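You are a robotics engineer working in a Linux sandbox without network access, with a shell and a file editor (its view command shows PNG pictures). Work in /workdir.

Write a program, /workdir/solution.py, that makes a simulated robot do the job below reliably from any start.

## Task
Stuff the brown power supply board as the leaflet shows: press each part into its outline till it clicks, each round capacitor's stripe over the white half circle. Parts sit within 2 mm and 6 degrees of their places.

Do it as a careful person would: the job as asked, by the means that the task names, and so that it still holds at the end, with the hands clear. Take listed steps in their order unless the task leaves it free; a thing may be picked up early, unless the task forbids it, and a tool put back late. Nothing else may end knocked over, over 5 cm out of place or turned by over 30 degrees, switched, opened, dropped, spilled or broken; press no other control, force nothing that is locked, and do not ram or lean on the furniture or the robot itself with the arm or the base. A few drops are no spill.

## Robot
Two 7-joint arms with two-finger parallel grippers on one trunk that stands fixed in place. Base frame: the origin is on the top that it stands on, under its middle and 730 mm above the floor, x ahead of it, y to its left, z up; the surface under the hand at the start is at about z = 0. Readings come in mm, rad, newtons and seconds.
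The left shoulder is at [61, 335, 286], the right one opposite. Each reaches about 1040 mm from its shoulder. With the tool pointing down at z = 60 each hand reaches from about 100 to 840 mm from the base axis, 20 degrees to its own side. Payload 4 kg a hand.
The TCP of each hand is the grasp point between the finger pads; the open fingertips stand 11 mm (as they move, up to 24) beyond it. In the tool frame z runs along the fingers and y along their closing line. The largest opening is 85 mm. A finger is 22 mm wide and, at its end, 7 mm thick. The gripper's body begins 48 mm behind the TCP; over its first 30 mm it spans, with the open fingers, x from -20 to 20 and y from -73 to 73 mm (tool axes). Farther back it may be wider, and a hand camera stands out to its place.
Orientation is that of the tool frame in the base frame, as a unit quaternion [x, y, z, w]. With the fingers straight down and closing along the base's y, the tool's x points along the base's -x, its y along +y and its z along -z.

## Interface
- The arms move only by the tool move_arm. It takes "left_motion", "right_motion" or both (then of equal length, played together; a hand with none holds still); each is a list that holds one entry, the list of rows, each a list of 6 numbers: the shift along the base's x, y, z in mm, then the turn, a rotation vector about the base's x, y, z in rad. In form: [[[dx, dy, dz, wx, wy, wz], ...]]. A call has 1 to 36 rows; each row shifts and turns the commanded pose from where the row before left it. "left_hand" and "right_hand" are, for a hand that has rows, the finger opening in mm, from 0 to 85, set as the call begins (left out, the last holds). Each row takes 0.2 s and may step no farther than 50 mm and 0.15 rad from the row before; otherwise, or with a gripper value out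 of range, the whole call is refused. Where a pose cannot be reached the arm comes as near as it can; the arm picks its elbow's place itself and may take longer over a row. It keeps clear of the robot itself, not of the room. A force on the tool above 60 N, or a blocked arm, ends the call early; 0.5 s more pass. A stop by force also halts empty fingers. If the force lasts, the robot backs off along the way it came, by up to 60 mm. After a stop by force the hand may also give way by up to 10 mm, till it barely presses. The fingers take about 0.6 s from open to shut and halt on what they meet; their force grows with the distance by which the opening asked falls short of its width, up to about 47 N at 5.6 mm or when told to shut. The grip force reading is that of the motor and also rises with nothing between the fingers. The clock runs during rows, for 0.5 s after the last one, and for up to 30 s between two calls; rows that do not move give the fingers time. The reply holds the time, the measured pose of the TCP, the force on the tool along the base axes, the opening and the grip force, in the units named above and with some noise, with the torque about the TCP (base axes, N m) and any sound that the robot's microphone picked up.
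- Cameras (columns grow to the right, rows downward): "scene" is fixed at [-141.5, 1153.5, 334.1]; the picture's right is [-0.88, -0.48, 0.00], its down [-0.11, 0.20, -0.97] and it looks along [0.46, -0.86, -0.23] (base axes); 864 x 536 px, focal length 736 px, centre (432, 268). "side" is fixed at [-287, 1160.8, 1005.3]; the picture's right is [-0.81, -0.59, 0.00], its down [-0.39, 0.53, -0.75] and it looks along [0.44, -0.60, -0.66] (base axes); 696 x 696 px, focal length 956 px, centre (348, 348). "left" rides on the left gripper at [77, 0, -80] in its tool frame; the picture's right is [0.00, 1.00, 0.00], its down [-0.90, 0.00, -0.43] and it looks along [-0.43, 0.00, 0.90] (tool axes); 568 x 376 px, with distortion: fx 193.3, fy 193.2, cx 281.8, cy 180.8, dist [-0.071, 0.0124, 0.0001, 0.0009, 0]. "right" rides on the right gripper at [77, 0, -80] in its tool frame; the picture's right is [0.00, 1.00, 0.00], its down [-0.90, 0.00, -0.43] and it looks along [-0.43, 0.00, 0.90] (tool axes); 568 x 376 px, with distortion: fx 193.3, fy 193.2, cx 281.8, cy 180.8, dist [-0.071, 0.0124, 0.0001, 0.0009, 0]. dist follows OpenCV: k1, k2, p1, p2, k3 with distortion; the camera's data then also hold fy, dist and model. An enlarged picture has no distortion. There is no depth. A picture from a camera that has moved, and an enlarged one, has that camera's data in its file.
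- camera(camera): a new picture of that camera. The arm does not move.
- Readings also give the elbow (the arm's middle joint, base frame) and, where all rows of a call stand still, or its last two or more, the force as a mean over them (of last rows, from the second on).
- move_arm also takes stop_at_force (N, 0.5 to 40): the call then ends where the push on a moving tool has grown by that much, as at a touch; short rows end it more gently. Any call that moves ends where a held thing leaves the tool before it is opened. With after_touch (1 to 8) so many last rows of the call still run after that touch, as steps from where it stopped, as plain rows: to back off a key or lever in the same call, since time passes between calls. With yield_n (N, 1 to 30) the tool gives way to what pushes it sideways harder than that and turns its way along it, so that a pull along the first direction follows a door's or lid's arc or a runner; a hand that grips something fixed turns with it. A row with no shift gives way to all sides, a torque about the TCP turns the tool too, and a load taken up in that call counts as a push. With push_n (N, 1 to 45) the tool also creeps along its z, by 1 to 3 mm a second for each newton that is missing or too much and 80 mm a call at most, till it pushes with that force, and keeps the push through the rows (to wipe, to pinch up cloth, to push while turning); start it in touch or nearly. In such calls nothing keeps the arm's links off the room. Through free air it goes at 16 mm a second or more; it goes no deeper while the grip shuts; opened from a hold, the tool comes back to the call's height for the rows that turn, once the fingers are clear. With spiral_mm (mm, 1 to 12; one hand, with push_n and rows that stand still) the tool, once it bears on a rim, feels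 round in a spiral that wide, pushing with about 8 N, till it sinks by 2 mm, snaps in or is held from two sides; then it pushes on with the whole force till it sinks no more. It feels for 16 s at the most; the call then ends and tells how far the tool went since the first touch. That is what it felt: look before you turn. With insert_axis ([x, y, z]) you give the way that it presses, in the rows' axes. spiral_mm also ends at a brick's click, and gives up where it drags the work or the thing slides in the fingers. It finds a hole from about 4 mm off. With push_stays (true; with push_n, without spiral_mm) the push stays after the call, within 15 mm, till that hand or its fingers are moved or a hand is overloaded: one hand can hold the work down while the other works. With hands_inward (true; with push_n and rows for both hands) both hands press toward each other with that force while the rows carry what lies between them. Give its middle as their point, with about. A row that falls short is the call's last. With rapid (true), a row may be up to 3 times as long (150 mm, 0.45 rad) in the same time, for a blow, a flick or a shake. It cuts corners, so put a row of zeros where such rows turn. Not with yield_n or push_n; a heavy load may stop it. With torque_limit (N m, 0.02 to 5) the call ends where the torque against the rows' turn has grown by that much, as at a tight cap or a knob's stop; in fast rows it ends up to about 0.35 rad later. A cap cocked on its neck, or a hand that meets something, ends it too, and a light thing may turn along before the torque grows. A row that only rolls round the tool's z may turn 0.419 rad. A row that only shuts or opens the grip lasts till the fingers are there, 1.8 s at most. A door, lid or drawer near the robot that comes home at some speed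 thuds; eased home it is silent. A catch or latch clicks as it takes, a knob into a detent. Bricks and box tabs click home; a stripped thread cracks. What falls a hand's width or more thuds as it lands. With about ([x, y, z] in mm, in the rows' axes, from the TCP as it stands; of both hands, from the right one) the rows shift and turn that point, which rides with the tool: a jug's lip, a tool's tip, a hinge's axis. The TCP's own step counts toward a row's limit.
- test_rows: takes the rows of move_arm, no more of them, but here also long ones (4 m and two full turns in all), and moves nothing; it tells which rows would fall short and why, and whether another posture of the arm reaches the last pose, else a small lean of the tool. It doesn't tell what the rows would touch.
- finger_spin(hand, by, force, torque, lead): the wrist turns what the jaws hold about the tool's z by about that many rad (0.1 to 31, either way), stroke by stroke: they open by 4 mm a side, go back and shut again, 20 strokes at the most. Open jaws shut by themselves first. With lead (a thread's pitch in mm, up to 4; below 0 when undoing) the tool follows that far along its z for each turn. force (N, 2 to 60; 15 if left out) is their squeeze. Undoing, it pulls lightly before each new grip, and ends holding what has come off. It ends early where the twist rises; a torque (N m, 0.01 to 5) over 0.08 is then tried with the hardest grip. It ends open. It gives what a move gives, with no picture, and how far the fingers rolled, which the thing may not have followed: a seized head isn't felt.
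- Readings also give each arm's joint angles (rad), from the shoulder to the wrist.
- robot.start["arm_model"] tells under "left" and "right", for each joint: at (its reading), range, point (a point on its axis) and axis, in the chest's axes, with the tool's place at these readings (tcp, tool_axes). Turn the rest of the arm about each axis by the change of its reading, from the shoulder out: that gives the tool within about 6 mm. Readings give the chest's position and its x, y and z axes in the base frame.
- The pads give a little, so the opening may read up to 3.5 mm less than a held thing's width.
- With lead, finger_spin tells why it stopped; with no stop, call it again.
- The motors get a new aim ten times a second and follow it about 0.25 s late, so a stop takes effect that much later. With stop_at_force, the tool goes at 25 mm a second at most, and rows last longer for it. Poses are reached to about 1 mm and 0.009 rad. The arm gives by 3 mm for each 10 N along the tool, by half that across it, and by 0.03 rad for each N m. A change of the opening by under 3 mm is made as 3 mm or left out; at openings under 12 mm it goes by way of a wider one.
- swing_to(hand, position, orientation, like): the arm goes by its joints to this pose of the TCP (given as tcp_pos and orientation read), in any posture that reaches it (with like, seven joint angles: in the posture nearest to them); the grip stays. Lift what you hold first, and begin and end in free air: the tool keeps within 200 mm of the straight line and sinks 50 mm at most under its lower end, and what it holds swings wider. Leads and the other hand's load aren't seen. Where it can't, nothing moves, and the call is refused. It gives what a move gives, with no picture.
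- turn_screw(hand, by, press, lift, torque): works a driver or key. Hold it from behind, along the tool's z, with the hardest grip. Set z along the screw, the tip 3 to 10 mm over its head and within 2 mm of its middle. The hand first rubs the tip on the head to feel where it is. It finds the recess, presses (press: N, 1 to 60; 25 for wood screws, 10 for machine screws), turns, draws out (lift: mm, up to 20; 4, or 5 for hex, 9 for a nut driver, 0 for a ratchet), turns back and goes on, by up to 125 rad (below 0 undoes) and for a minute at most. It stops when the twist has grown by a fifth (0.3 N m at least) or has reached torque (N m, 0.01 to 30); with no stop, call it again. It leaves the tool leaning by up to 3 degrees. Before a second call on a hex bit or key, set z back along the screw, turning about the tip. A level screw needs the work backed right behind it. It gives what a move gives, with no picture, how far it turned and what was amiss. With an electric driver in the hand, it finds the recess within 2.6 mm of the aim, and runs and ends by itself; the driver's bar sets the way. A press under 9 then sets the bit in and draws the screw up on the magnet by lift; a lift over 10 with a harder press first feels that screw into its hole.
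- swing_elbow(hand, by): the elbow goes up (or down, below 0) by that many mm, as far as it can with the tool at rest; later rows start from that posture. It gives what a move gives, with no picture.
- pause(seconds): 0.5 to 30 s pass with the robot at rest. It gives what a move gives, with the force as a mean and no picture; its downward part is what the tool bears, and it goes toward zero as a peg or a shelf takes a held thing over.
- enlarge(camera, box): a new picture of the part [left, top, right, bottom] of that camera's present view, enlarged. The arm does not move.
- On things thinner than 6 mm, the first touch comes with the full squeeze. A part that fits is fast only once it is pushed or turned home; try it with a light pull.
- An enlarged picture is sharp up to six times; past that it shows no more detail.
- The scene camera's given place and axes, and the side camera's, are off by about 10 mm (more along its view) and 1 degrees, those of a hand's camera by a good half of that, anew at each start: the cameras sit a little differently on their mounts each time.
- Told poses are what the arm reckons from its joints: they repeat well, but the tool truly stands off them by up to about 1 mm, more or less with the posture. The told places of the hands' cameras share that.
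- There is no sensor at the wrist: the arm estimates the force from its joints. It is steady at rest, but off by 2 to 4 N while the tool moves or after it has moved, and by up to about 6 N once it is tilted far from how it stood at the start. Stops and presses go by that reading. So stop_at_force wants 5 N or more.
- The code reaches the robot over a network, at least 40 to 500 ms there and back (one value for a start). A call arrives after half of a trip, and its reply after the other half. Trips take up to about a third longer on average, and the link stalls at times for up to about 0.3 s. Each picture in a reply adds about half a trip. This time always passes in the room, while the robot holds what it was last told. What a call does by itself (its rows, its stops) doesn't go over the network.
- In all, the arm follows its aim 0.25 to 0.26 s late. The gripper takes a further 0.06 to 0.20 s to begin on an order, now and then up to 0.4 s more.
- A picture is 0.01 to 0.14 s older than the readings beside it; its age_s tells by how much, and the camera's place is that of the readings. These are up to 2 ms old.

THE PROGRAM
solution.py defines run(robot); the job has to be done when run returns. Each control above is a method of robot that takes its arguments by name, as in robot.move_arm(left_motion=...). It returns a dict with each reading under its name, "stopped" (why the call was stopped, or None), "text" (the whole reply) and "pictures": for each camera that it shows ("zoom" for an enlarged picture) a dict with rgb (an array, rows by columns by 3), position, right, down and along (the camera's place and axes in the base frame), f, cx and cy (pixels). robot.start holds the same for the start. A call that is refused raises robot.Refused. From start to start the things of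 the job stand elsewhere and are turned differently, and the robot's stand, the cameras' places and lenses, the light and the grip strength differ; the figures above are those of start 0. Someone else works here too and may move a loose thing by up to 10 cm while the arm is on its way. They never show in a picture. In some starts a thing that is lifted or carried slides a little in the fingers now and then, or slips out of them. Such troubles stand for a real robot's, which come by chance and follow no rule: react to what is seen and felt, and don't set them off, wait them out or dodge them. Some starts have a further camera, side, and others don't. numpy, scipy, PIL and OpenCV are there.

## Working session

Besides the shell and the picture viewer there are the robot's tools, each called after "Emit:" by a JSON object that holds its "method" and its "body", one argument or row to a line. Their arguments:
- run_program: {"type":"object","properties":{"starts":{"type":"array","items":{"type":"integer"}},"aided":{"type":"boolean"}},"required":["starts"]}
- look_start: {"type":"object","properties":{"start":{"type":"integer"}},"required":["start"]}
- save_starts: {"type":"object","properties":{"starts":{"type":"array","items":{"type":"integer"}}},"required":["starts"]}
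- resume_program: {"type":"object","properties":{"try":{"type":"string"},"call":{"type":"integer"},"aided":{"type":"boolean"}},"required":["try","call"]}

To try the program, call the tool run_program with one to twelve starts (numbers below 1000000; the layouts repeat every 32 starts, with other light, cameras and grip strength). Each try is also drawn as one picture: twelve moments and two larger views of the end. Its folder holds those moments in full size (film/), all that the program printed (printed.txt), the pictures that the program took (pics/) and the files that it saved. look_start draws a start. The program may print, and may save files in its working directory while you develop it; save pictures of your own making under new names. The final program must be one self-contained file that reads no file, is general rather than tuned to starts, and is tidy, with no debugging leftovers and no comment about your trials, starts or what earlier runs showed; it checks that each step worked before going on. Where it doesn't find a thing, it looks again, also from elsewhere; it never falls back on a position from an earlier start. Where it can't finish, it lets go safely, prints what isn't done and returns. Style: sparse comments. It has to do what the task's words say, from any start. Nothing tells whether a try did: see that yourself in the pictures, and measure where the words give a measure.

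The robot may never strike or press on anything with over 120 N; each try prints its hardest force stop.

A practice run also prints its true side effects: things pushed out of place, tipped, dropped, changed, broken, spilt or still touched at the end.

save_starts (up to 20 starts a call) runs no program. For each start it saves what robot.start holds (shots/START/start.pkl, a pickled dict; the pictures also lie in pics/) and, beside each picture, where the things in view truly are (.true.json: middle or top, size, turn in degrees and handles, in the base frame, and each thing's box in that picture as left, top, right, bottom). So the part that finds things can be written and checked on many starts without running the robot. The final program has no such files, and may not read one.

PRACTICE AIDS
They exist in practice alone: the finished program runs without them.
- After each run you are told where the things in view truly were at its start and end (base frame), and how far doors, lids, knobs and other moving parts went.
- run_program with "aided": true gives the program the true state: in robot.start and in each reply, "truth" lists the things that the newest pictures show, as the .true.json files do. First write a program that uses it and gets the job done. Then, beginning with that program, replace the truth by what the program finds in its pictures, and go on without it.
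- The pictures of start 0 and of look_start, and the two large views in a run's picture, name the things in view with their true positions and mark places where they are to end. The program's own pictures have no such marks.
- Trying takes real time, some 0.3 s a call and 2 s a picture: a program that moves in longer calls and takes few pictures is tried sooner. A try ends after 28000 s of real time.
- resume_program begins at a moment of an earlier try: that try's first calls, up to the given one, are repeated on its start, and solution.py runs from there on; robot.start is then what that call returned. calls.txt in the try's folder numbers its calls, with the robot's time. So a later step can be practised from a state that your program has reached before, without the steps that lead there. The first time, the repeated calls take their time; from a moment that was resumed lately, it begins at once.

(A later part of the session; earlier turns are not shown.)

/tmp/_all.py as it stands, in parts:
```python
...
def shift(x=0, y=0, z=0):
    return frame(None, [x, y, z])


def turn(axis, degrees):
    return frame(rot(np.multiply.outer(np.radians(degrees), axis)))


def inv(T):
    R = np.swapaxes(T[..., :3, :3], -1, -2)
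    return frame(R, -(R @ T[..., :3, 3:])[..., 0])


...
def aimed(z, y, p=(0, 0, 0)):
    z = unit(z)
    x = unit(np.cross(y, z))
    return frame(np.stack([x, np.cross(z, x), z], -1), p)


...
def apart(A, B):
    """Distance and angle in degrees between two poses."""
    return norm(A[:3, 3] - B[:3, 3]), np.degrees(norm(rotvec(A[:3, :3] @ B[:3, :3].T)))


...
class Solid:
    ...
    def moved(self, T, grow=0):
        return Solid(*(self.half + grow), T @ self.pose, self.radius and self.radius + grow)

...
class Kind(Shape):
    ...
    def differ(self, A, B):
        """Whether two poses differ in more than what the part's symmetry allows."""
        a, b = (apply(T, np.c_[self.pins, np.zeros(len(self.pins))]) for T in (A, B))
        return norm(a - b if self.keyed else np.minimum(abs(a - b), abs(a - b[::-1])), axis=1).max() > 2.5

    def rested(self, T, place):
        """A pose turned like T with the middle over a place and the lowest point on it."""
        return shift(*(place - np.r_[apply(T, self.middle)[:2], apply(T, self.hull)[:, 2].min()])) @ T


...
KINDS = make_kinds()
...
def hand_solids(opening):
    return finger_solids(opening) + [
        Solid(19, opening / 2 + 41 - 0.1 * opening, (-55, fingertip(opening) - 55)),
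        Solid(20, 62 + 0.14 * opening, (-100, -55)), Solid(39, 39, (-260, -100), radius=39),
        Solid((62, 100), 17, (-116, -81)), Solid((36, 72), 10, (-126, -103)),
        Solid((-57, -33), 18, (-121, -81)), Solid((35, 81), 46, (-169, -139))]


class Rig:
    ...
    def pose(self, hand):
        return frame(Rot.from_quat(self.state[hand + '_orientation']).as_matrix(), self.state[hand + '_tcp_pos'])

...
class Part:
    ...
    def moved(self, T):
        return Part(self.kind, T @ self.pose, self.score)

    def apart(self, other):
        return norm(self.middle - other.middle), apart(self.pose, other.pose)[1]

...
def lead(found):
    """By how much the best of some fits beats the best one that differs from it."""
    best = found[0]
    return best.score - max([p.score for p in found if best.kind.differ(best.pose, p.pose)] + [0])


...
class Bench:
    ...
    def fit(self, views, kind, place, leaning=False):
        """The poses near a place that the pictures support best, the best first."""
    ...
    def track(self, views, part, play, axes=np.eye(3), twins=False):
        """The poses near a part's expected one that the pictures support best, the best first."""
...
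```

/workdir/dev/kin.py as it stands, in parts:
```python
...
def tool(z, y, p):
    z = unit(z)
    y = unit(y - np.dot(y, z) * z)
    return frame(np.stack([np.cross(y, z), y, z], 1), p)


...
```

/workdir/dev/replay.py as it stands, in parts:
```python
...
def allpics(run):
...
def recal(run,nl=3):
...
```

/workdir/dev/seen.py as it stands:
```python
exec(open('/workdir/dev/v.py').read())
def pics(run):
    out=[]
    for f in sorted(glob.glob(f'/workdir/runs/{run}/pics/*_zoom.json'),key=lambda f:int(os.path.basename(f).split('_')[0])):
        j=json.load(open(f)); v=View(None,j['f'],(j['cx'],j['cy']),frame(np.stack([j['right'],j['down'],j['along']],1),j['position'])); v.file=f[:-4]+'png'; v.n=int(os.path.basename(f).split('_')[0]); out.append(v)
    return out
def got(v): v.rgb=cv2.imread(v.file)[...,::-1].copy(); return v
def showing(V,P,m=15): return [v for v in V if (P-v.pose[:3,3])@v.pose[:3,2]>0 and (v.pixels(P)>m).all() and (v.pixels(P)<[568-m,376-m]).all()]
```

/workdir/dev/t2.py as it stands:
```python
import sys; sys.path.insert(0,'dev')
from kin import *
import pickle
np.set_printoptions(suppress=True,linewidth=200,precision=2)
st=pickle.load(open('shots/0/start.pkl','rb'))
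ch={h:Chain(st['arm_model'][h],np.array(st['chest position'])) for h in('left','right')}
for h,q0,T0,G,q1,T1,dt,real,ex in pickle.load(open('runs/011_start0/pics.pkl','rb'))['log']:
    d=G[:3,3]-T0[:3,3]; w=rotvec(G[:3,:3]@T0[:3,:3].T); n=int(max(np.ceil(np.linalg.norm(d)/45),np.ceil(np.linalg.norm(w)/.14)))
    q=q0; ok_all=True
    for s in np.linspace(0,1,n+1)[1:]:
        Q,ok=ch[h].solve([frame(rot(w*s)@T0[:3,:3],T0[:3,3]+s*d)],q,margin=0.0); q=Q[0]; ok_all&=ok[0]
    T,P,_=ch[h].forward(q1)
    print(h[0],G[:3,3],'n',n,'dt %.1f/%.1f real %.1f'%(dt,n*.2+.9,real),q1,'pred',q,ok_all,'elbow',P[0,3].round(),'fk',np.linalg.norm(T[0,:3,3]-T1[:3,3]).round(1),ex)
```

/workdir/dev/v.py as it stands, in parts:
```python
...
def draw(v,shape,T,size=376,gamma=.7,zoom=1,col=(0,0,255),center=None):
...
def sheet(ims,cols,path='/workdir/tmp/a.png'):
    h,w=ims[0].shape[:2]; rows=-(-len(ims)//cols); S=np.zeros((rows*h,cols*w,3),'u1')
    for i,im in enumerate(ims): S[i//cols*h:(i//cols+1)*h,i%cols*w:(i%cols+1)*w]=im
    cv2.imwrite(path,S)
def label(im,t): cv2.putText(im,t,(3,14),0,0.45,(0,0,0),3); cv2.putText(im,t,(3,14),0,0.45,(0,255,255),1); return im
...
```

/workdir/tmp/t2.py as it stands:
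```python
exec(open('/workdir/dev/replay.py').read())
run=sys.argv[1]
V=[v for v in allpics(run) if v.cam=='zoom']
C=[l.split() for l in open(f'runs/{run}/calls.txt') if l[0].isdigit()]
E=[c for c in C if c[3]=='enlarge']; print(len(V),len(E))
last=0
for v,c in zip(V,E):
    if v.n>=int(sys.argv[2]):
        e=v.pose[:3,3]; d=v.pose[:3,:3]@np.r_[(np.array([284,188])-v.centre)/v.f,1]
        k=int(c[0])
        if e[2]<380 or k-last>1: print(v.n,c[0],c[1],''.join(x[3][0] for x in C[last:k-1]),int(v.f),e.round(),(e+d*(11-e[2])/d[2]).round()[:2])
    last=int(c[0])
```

```bash
cd /workdir && cat > tmp/t1.py <<'E'
exec(open('/workdir/dev/replay.py').read())
V,b,use=recal('046_start3201')
ns=[1267,1276,1277,1282,1283,1291,1292,1297,1301,1302,1306,1307,1314,1325,1329,1332,1356,1365,1366,1370,1375,1389,1393,1396,1401,1410,1414,1419,1427,1433]
sheet([label(np.ascontiguousarray(cv2.resize((255*(got(V[n]).rgb[...,::-1]/255)**.75).astype('u1'),(340,225),interpolation=cv2.INTER_AREA)),str(n)) for n in ns],5)
E
export OMP_NUM_THREADS=1 OPENBLAS_NUM_THREADS=1; python3 tmp/t1.py | tail -4; python3 tmp/t2.py 046_start3201 1456 | grep -E "\[ ?4[0-3].\. +[5-8].\.\]"
```

```text
adjust [124, 132, 134, 56, 50, 81] rms 0.12298717759430071 [ 2.49 -0.43  1.63 -0.38 -0.32 -0.03  1.26 -2.02  7.99  0.8   0.51 -1.67  0.26  0.04  0.02  0.01 -0.    0.16] [0.41 0.2  0.14 0.03 0.03 0.03]
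pad [377.5   33.25   0.  ] 138.0 268.5 0.0023937550618258726
pad [-222.5    33.25    0.  ] 138.0 268.50000000000006 0.0023937550618258726
leaflet [101.66 200.06   1.78] 0.4805046
1456 1381 2906.3 sssp 658 [302.  78. 157.] [413.  78.]
1478 1403 2945.5 sp 658 [423.  66. 204.] [424.  67.]
1482 1407 2951.8 ssp 658 [498. -68. 122.] [420.  67.]
1487 1412 2970.5 sssp 656 [302.  71. 156.] [413.  71.]
1490 1415 2987.6 sp 691 [417.  64. 197.] [415.  62.]
1496 1420 3002.4 sssp 696 [550. -21. 123.] [412.  59.]
1553 1477 3065.2 sp 691 [422.  77. 204.] [424.  78.]
1558 1482 3075.3 sssp 685 [420. -69. 121.] [421.  85.]
1562 1486 3084.4 ssp 691 [413.  63. 198.] [413.  62.]
1566 1490 3091.1 ssp 691 [549. -21. 123.] [411.  59.]
1600 1524 3133.4 sp 685 [427.  60. 204.] [428.  61.]
1604 1528 3140.9 ssp 684 [268.  63. 122.] [426.  63.]
1731 1653 3465.2 sp 685 [433.  76. 203.] [433.  77.]
1735 1657 3473.7 ssp 687 [505. -61. 122.] [427.  74.]
1832 1752 3700.5 sp 691 [420.  79. 204.] [420.  78.]
1836 1756 3707.0 ssp 691 [497. -54. 124.] [416.  85.]
```

View /workdir/tmp/a.png

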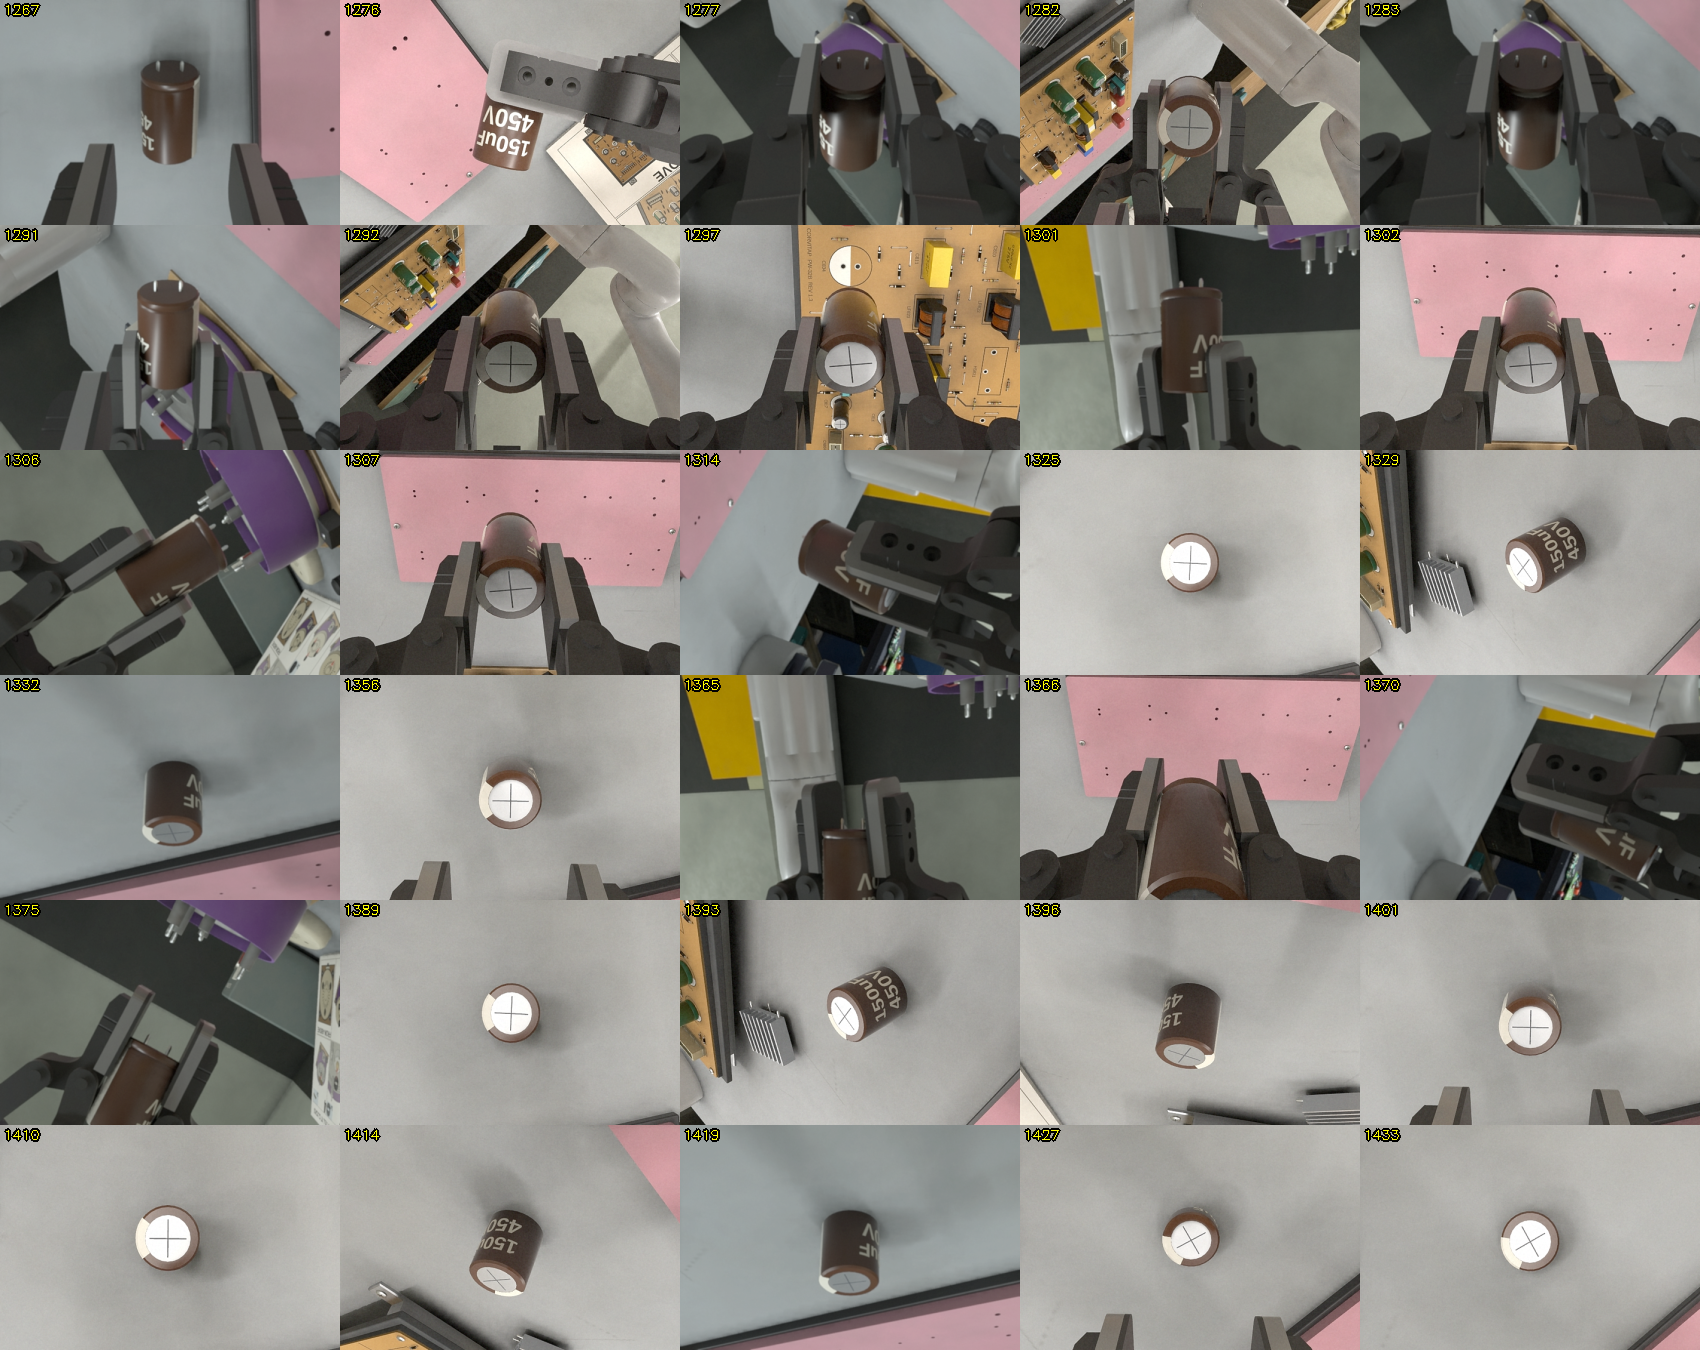

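```bash
cd /workdir && cat > tmp/t1.py <<'E'
exec(open('/workdir/dev/replay.py').read())
V,b,use=recal('046_start3201')
k=KINDS['brown']; ims=[]
print([ (v.hand,v.white) for v in (use(V[1325],'left'),use(V[1332],'right'))])
for name in ('old','new'):
  if name=='new': k.rests=np.concatenate([k.rests,[k.rested(np.eye(4),(0,0,0))]])
  for ns in [(1325,1329,1332),(1389,1393,1396),(1410,1414,1419)]:
    vs=[use(V[n],'right' if n in (1332,1419) else 'left') for n in ns]
    for lean in (0,1):
        f=b.fit(vs,k,np.array([422,66,11.]),lean); print(name,ns,lean,'%.2f lead %.2f'%(f[0].score,lead(f)),f[0].middle,f[0].pose[2,:3])
        if not lean and ns[0]==1325: ims+=[draw(v,k,f[0].pose,380) for v in vs]
sheet(ims,3)
E
export OMP_NUM_THREADS=1 OPENBLAS_NUM_THREADS=1; python3 tmp/t1.py | tail -13
```

```text
[('left', array([0.96, 1.02, 1.02])), ('right', array([1.02, 1.01, 0.98]))]
old (1325, 1329, 1332) 0 -0.07 lead -0.07 [421.    66.98  17.72] [ 0.06 -0.05  1.  ]
old (1325, 1329, 1332) 1 0.09 lead 0.09 [420.95  67.06   7.09] [ 0.03 -0.03  1.  ]
old (1389, 1393, 1396) 0 0.06 lead 0.01 [422.87  65.91  20.11] [0.07 0.03 1.  ]
old (1389, 1393, 1396) 1 0.19 lead 0.06 [419.64  67.73  21.98] [ 0.04 -0.16  0.99]
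old (1410, 1414, 1419) 0 -0.24 lead -0.24 [421.64  66.81  18.31] [0.07 0.01 1.  ]
old (1410, 1414, 1419) 1 -0.07 lead -0.07 [417.23  70.4   17.61] [-0.05 -0.26  0.96]
new (1325, 1329, 1332) 0 0.04 lead 0.04 [419.11  68.05  21.7 ] [ 0.04 -0.15  0.99]
new (1325, 1329, 1332) 1 -0.01 lead -0.01 [419.67  67.44  16.37] [ 0.05 -0.14  0.99]
new (1389, 1393, 1396) 0 0.19 lead 0.06 [419.65  67.73  21.98] [ 0.04 -0.16  0.99]
new (1389, 1393, 1396) 1 0.16 lead 0.02 [422.22  66.06   7.9 ] [ 0.03 -0.02  1.  ]
new (1410, 1414, 1419) 0 0.01 lead 0.01 [419.65  70.54  21.95] [-0.08 -0.14  0.99]
new (1410, 1414, 1419) 1 -0.08 lead -0.08 [417.65  69.96  18.04] [-0.02 -0.23  0.97]
```

View /workdir/tmp/a.png

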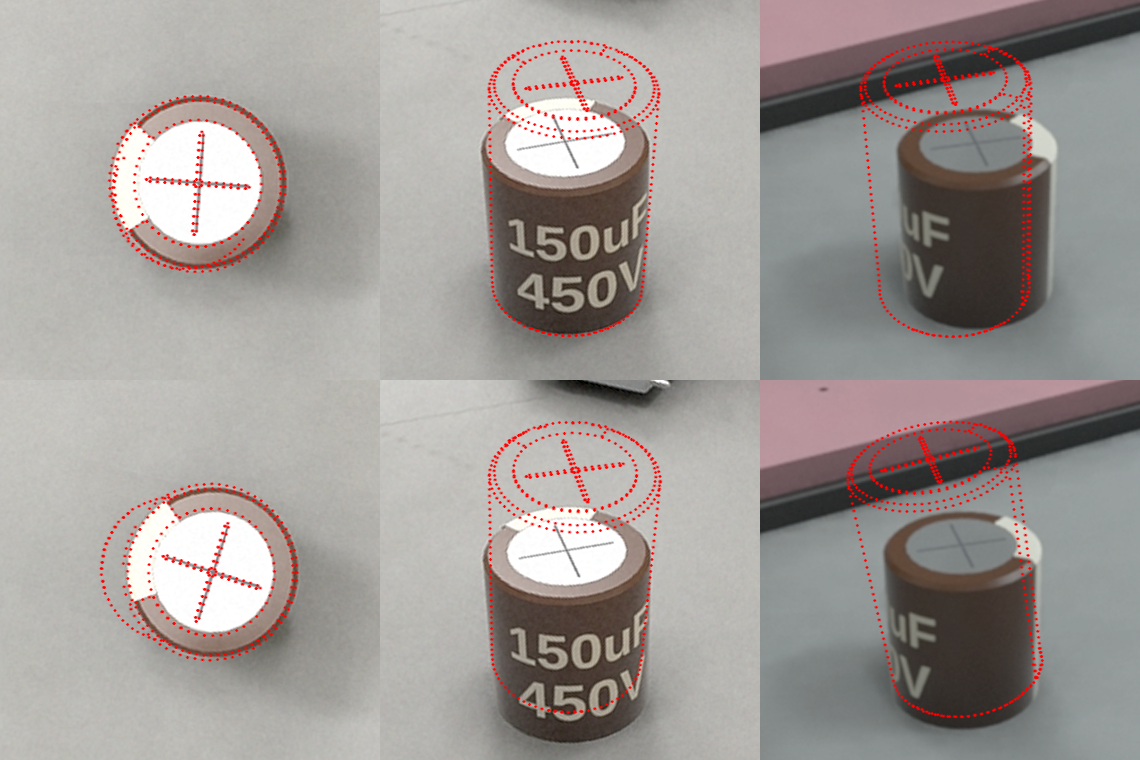

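```bash
cd /workdir && cat > tmp/t1.py <<'E'
exec(open('/workdir/dev/replay.py').read())
V={v.n:v for v in allpics('046_start3201')}
ns=[1329,1393,1456,1496,1604,1365,1366,1375,1380]
sheet([label(np.ascontiguousarray((255*(got(V[n]).rgb[...,::-1]/255)**.7).astype('u1')),str(n)) for n in ns],3)
E
python3 tmp/t1.py; ls runs/046_start3201/film; sed -n 1238,1296p runs/046_start3201/calls.txt | tr '\n' ';'; grep -n "def resting" -A28 src/h_holds.py
```

```text
00_0s.png
01_80s.png
02_179s.png
03_357s.png
04_687s.png
05_946s.png
06_1296s.png
07_1779s.png
08_2433s.png
09_2841s.png
10_3324s.png
11_3816s.png
1238 2595.5 s swing_to;1239 2601.6 s swing_to;1240 2602.9 s pause;1241 2603.1 s enlarge;1242 2603.4 s enlarge;1243 2609.2 s swing_to;1244 2610.9 s swing_to;1245 2613.8 s move_arm;1246 2616.2 s move_arm;1247 2617.3 s move_arm;1248 2619.0 s move_arm;1249 2620.9 s move_arm;1250 2623.1 s swing_to;1251 2624.3 s pause;1252 2624.5 s enlarge;1253 2627.2 s swing_to;1254 2629.0 s swing_to;1255 2630.2 s pause;1256 2630.5 s enlarge;1257 2636.3 s swing_to;1258 2637.5 s pause;1259 2637.7 s enlarge;1260 2644.8 s swing_to;1261 2647.7 s swing_to;1262 2649.0 s pause;1263 2649.2 s enlarge;1264 2649.5 s enlarge;1265 2649.9 s enlarge;1266 2650.2 s enlarge;1267 2653.3 s swing_to;1268 2654.5 s pause;1269 2654.8 s enlarge;1270 2657.5 s swing_to;1271 2659.8 s swing_to;1272 2661.1 s pause;1273 2661.3 s enlarge;1274 2673.1 s swing_to;1275 2674.4 s pause;1276 2674.6 s enlarge;1277 2689.2 s move_arm;1278 2692.2 s swing_to;1279 2694.8 s swing_to;1280 2697.1 s swing_to;1281 2698.3 s pause;1282 2698.5 s enlarge;1283 2701.6 s move_arm;1284 2703.9 s move_arm;1285 2706.2 s move_arm;1286 2707.9 s move_arm;1287 2709.8 s move_arm;1288 2711.3 s swing_to;1289 2715.2 s swing_to;1290 2716.4 s pause;1291 2716.6 s enlarge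;1292 2717.0 s enlarge;1293 2720.4 s swing_to;1294 2723.3 s swing_to;1295 2724.5 s pause;1296 2724.8 s enlarge;258:    def resting(self, hand):
259-        """A pose for a held part on a free spot that both hands reach, and the posture to come from."""
260-        bench, load = self.bench, self.rig.holding(hand)
261-        kind, along = load.kind, load.pose[2, :3]
262-        downs = np.array([Z, -Z, unit(along * [1, 1, 0] + 1e-6 * X)] if kind.round else [Z, -Z, X, -X, Y, -Y])
263-        down = downs[np.argmax(downs @ along - 0.3 * (downs[:, 2] < -0.9))]
264-        turns = turn(Z, range(0, 360, 30)) @ turn(X, 180) @ inv(aimed(down, X + 0.3 * Y + 0.2 * Z))
265-        spots = bench.clearing + grid(np.arange(-70, 230, 20), np.arange(-140, 160, 20), [0])
266-        ring = spots[:, None] + 50 * slant(range(0, 360, 30), 90)
267-        spots = spots + bench.ground(spots)[:, None] * Z
268-        level = np.abs(bench.ground(ring) - spots[:, 2:]).max(1) < 1
269-        free = clearance([s for s in bench.solids() if s not in bench.pads], spots + 15 * Z, 90)
270-        cost = norm(spots - bench.clearing - 70 * X, axis=1) - 4 * free + 300 * ~level + 12 * spots[:, 2] + RANDOM.uniform(0, 20, len(spots))
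271-        for spot in spots[np.argsort(cost)[:12]]:
272-            poses = np.array([kind.rested(T, spot) for T in turns])
273-            entries, effort = self.entries(hand, poses @ inv(load.pose), -Z)
274-            if np.isfinite(effort.min()):
275-                return poses[effort.argmin()], entries[effort.argmin()]
276-        raise Trouble('there is no spot to lay a part on')
277-
278-    def escapes(self, part):
279-        """Shifts that take a lying part toward free space, each in its own direction, and their costs."""
280-        around, P = self.bench.solids([part]), apply(part.pose, part.kind.faces[::3, :3])
281-        shifts = slant(range(0, 360, 10), 90)[:, None] * np.arange(10, 100, 10)[:, None]
282-        P = P[P[:, 2] >= part.middle[2]]
283-        scrape = (np.minimum(clearance(around, P, 3), 1.0) - clearance(around, P + shifts[:, :, None], 3)).max(2)
284-        halo = part.middle + (part.kind.reach + 8) * slant(range(0, 360, 20), [90, 120, 150])
285-        cramped = 1 - np.clip(clearance(around, halo + shifts[:, :, None], 4), 0, 4).mean(2) / 4
286-        cost = 25 * cramped + np.maximum(scrape - 1, 0).cumsum(1) + np.abs(norm(shifts, axis=2) - 30) / 30
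```

View /workdir/tmp/a.png

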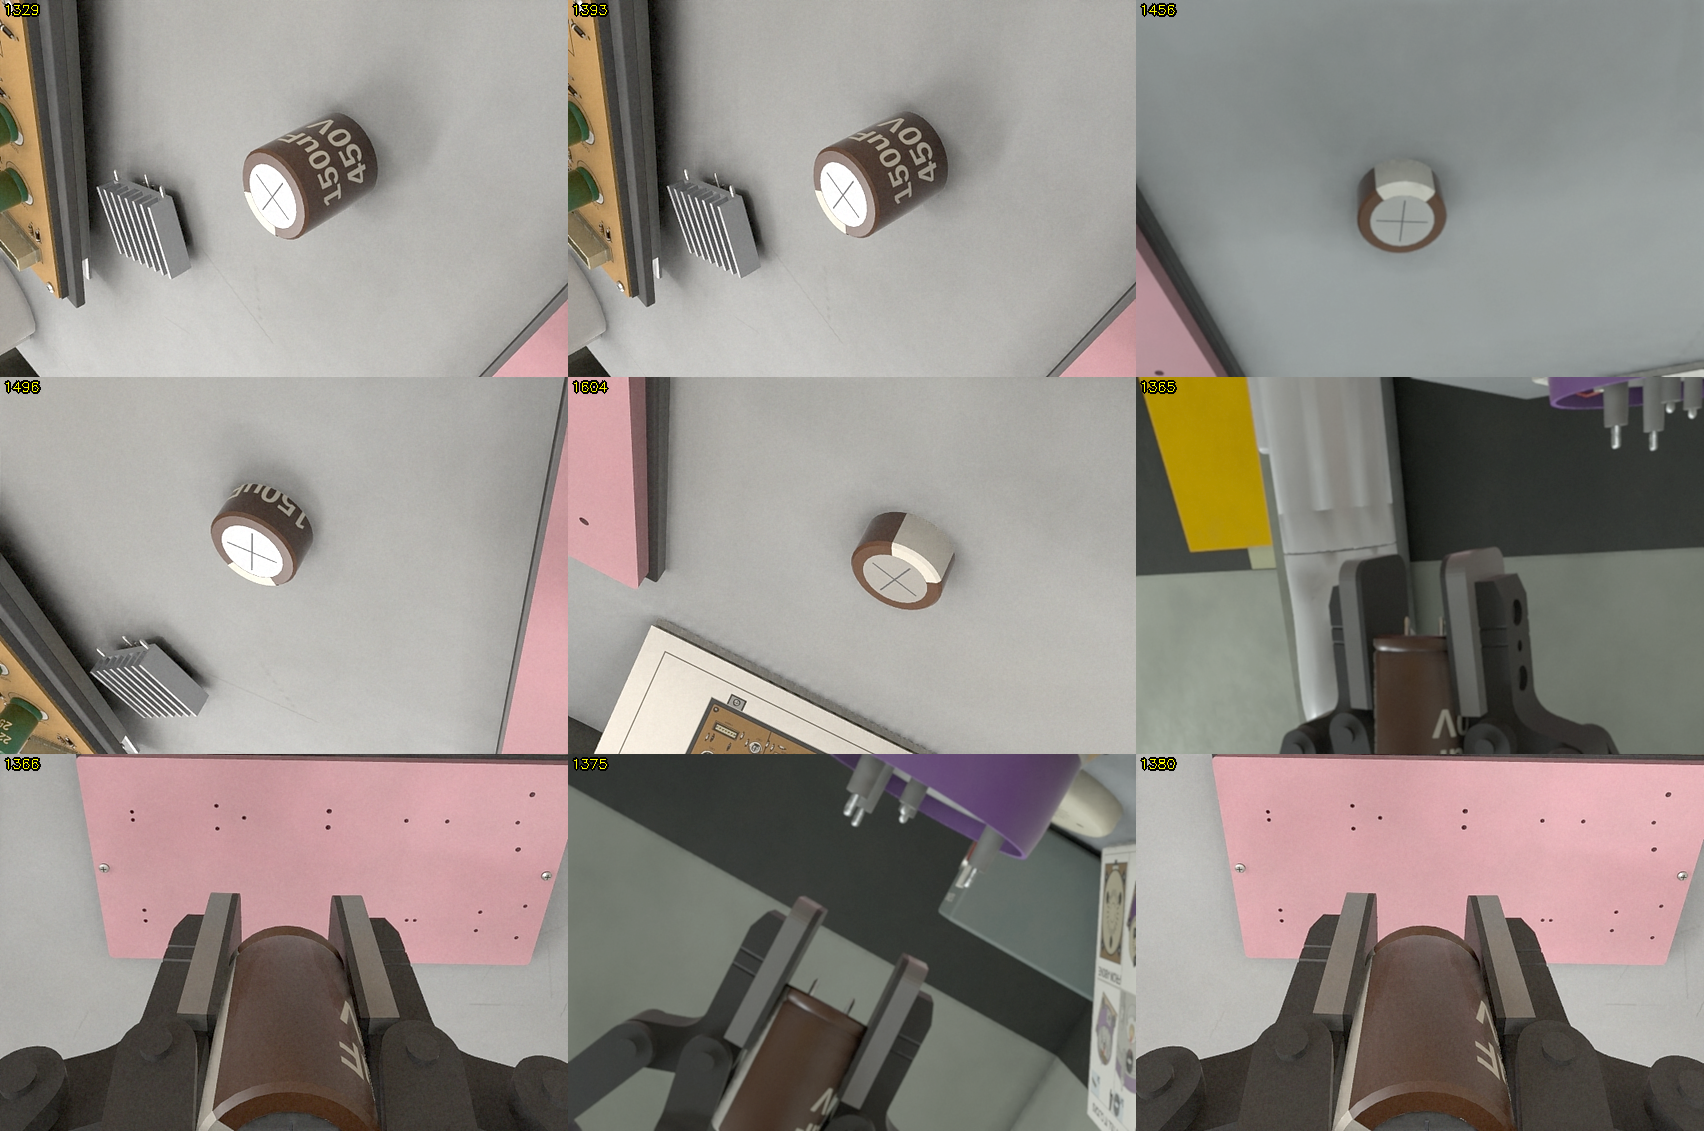

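```bash
cd /workdir && cat > tmp/t1.py <<'E'
exec(open('/workdir/dev/replay.py').read())
V,b,use=recal('046_start3201')
k=KINDS['brown']; ims=[]
def other(n,own):
    v=use(V[n],'right',40); v.solids+=[s.moved(own.tool) for s in hand_solids(24.5)]; v.slack=0.3; return v
own=use(V[1302],'left',24.5); own.slack=1.2
vs=[other(1301,own),other(1306,own)]
best=None
for z in (30,34):
  for a in (0,180,90,270):
    p=Part(k,own.tool@shift(z=z)@turn(X,180)@turn(Z,a))
    f=b.track(vs+[own],p,(2.5,2.5,2.5,4,4,4),twins=True)
    if best is None or f[0].score>best.score: best=f[0]
def rel(p,tool):
    T=inv(tool)@p.pose; return '%.2f'%p.score,T[:3,3].round(1),T[:3,2].round(2),'stripe',round(np.degrees(np.arctan2(-T[0,1],-T[1,1])),1)
print(rel(best,own.tool)); L=inv(own.tool)@best.pose
for ns,o in [((1291,),1292),((1301,),1302),((1301,1306),1307),((1301,1306,1309),1310),((1301,1306,1309,1314),1315)]:
    own=use(V[o],'left',24.5); own.slack=1.2; vs=[other(n,own) for n in ns]
    f=b.track(vs+[own],Part(k,own.tool@L),(2.5,2.5,2.5,4,4,4),twins=True)
    print(ns,'lead %.2f'%lead(f)); 
    seen=[]
    for p in f:
        if all(k.differ(p.pose,q.pose) for q in seen): seen.append(p); print('   ',*rel(p,own.tool))
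        if len(seen)>2: break
    if ns[0]==1291 or len(ns)==4: ims+=[draw(v,k,f[0].pose,380) for v in vs+[own]]
own=use(V[1297],'left',24.5); own.slack=.05
part=Part(k,own.tool@L); axes = aimed(part.middle - own.pose[:3, 3], own.tool[:3, 1])[:3, :3]
s=b.track([own], part, (1.5, 0.4, 0.3, 1, 2.5, 1), axes)[0]; print('in hand',*rel(s,own.tool),s.apart(part)); ims.append(draw(own,k,s.pose,380))
sheet(ims,4)
E
export OMP_NUM_THREADS=1 OPENBLAS_NUM_THREADS=1; python3 tmp/t1.py | tail -22
```

```text
('0.34', array([-5.3,  1.1, 39.9]), array([ 0.18, -0.01, -0.98]), 'stripe', np.float64(-84.1))
(1291,) lead 0.09
    0.69 [-5.7  2.  38.9] [ 0.19 -0.02 -0.98] stripe 179.3
    0.60 [-5.9  2.1 39. ] [ 0.19 -0.03 -0.98] stripe -0.2
    0.58 [-5.8  1.9 39. ] [ 0.19 -0.02 -0.98] stripe -90.8
(1301,) lead 0.05
    0.75 [-10.4   1.3  43.2] [ 0.22  0.   -0.98] stripe -84.3
    0.70 [-5.1  1.2 39.5] [ 0.18 -0.01 -0.98] stripe -84.0
    0.67 [-8.  -2.1 43.6] [ 0.18  0.06 -0.98] stripe -85.4
(1301, 1306) lead 0.09
    0.60 [-7.1  1.  42.1] [ 0.19  0.   -0.98] stripe -84.2
    0.51 [-7.4 -3.2 42.1] [ 0.19  0.07 -0.98] stripe -85.7
    0.49 [-7.4  0.5 42.1] [ 0.18  0.02 -0.98] stripe -175.2
(1301, 1306, 1309) lead 0.00
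    0.47 [-6.1 -3.5 42.3] [ 0.18  0.02 -0.98] stripe -130.0
    0.47 [-5.9 -4.  42.3] [ 0.19  0.03 -0.98] stripe -53.2
    0.45 [-5.9 -3.9 42.4] [ 0.17  0.03 -0.98] stripe -84.6
(1301, 1306, 1309, 1314) lead 0.00
    0.45 [-6.7 -3.8 42.2] [ 0.19  0.02 -0.98] stripe -147.4
    0.44 [-6.5 -4.2 42.2] [ 0.18  0.04 -0.98] stripe -54.0
    0.43 [-6.6 -4.1 42.2] [ 0.18  0.03 -0.98] stripe -116.2
in hand 1.45 [-5.6  1.4 39.6] [ 0.18 -0.01 -0.98] stripe -84.3 (np.float64(0.6628719826333084), np.float64(0.34840212649701036))
```

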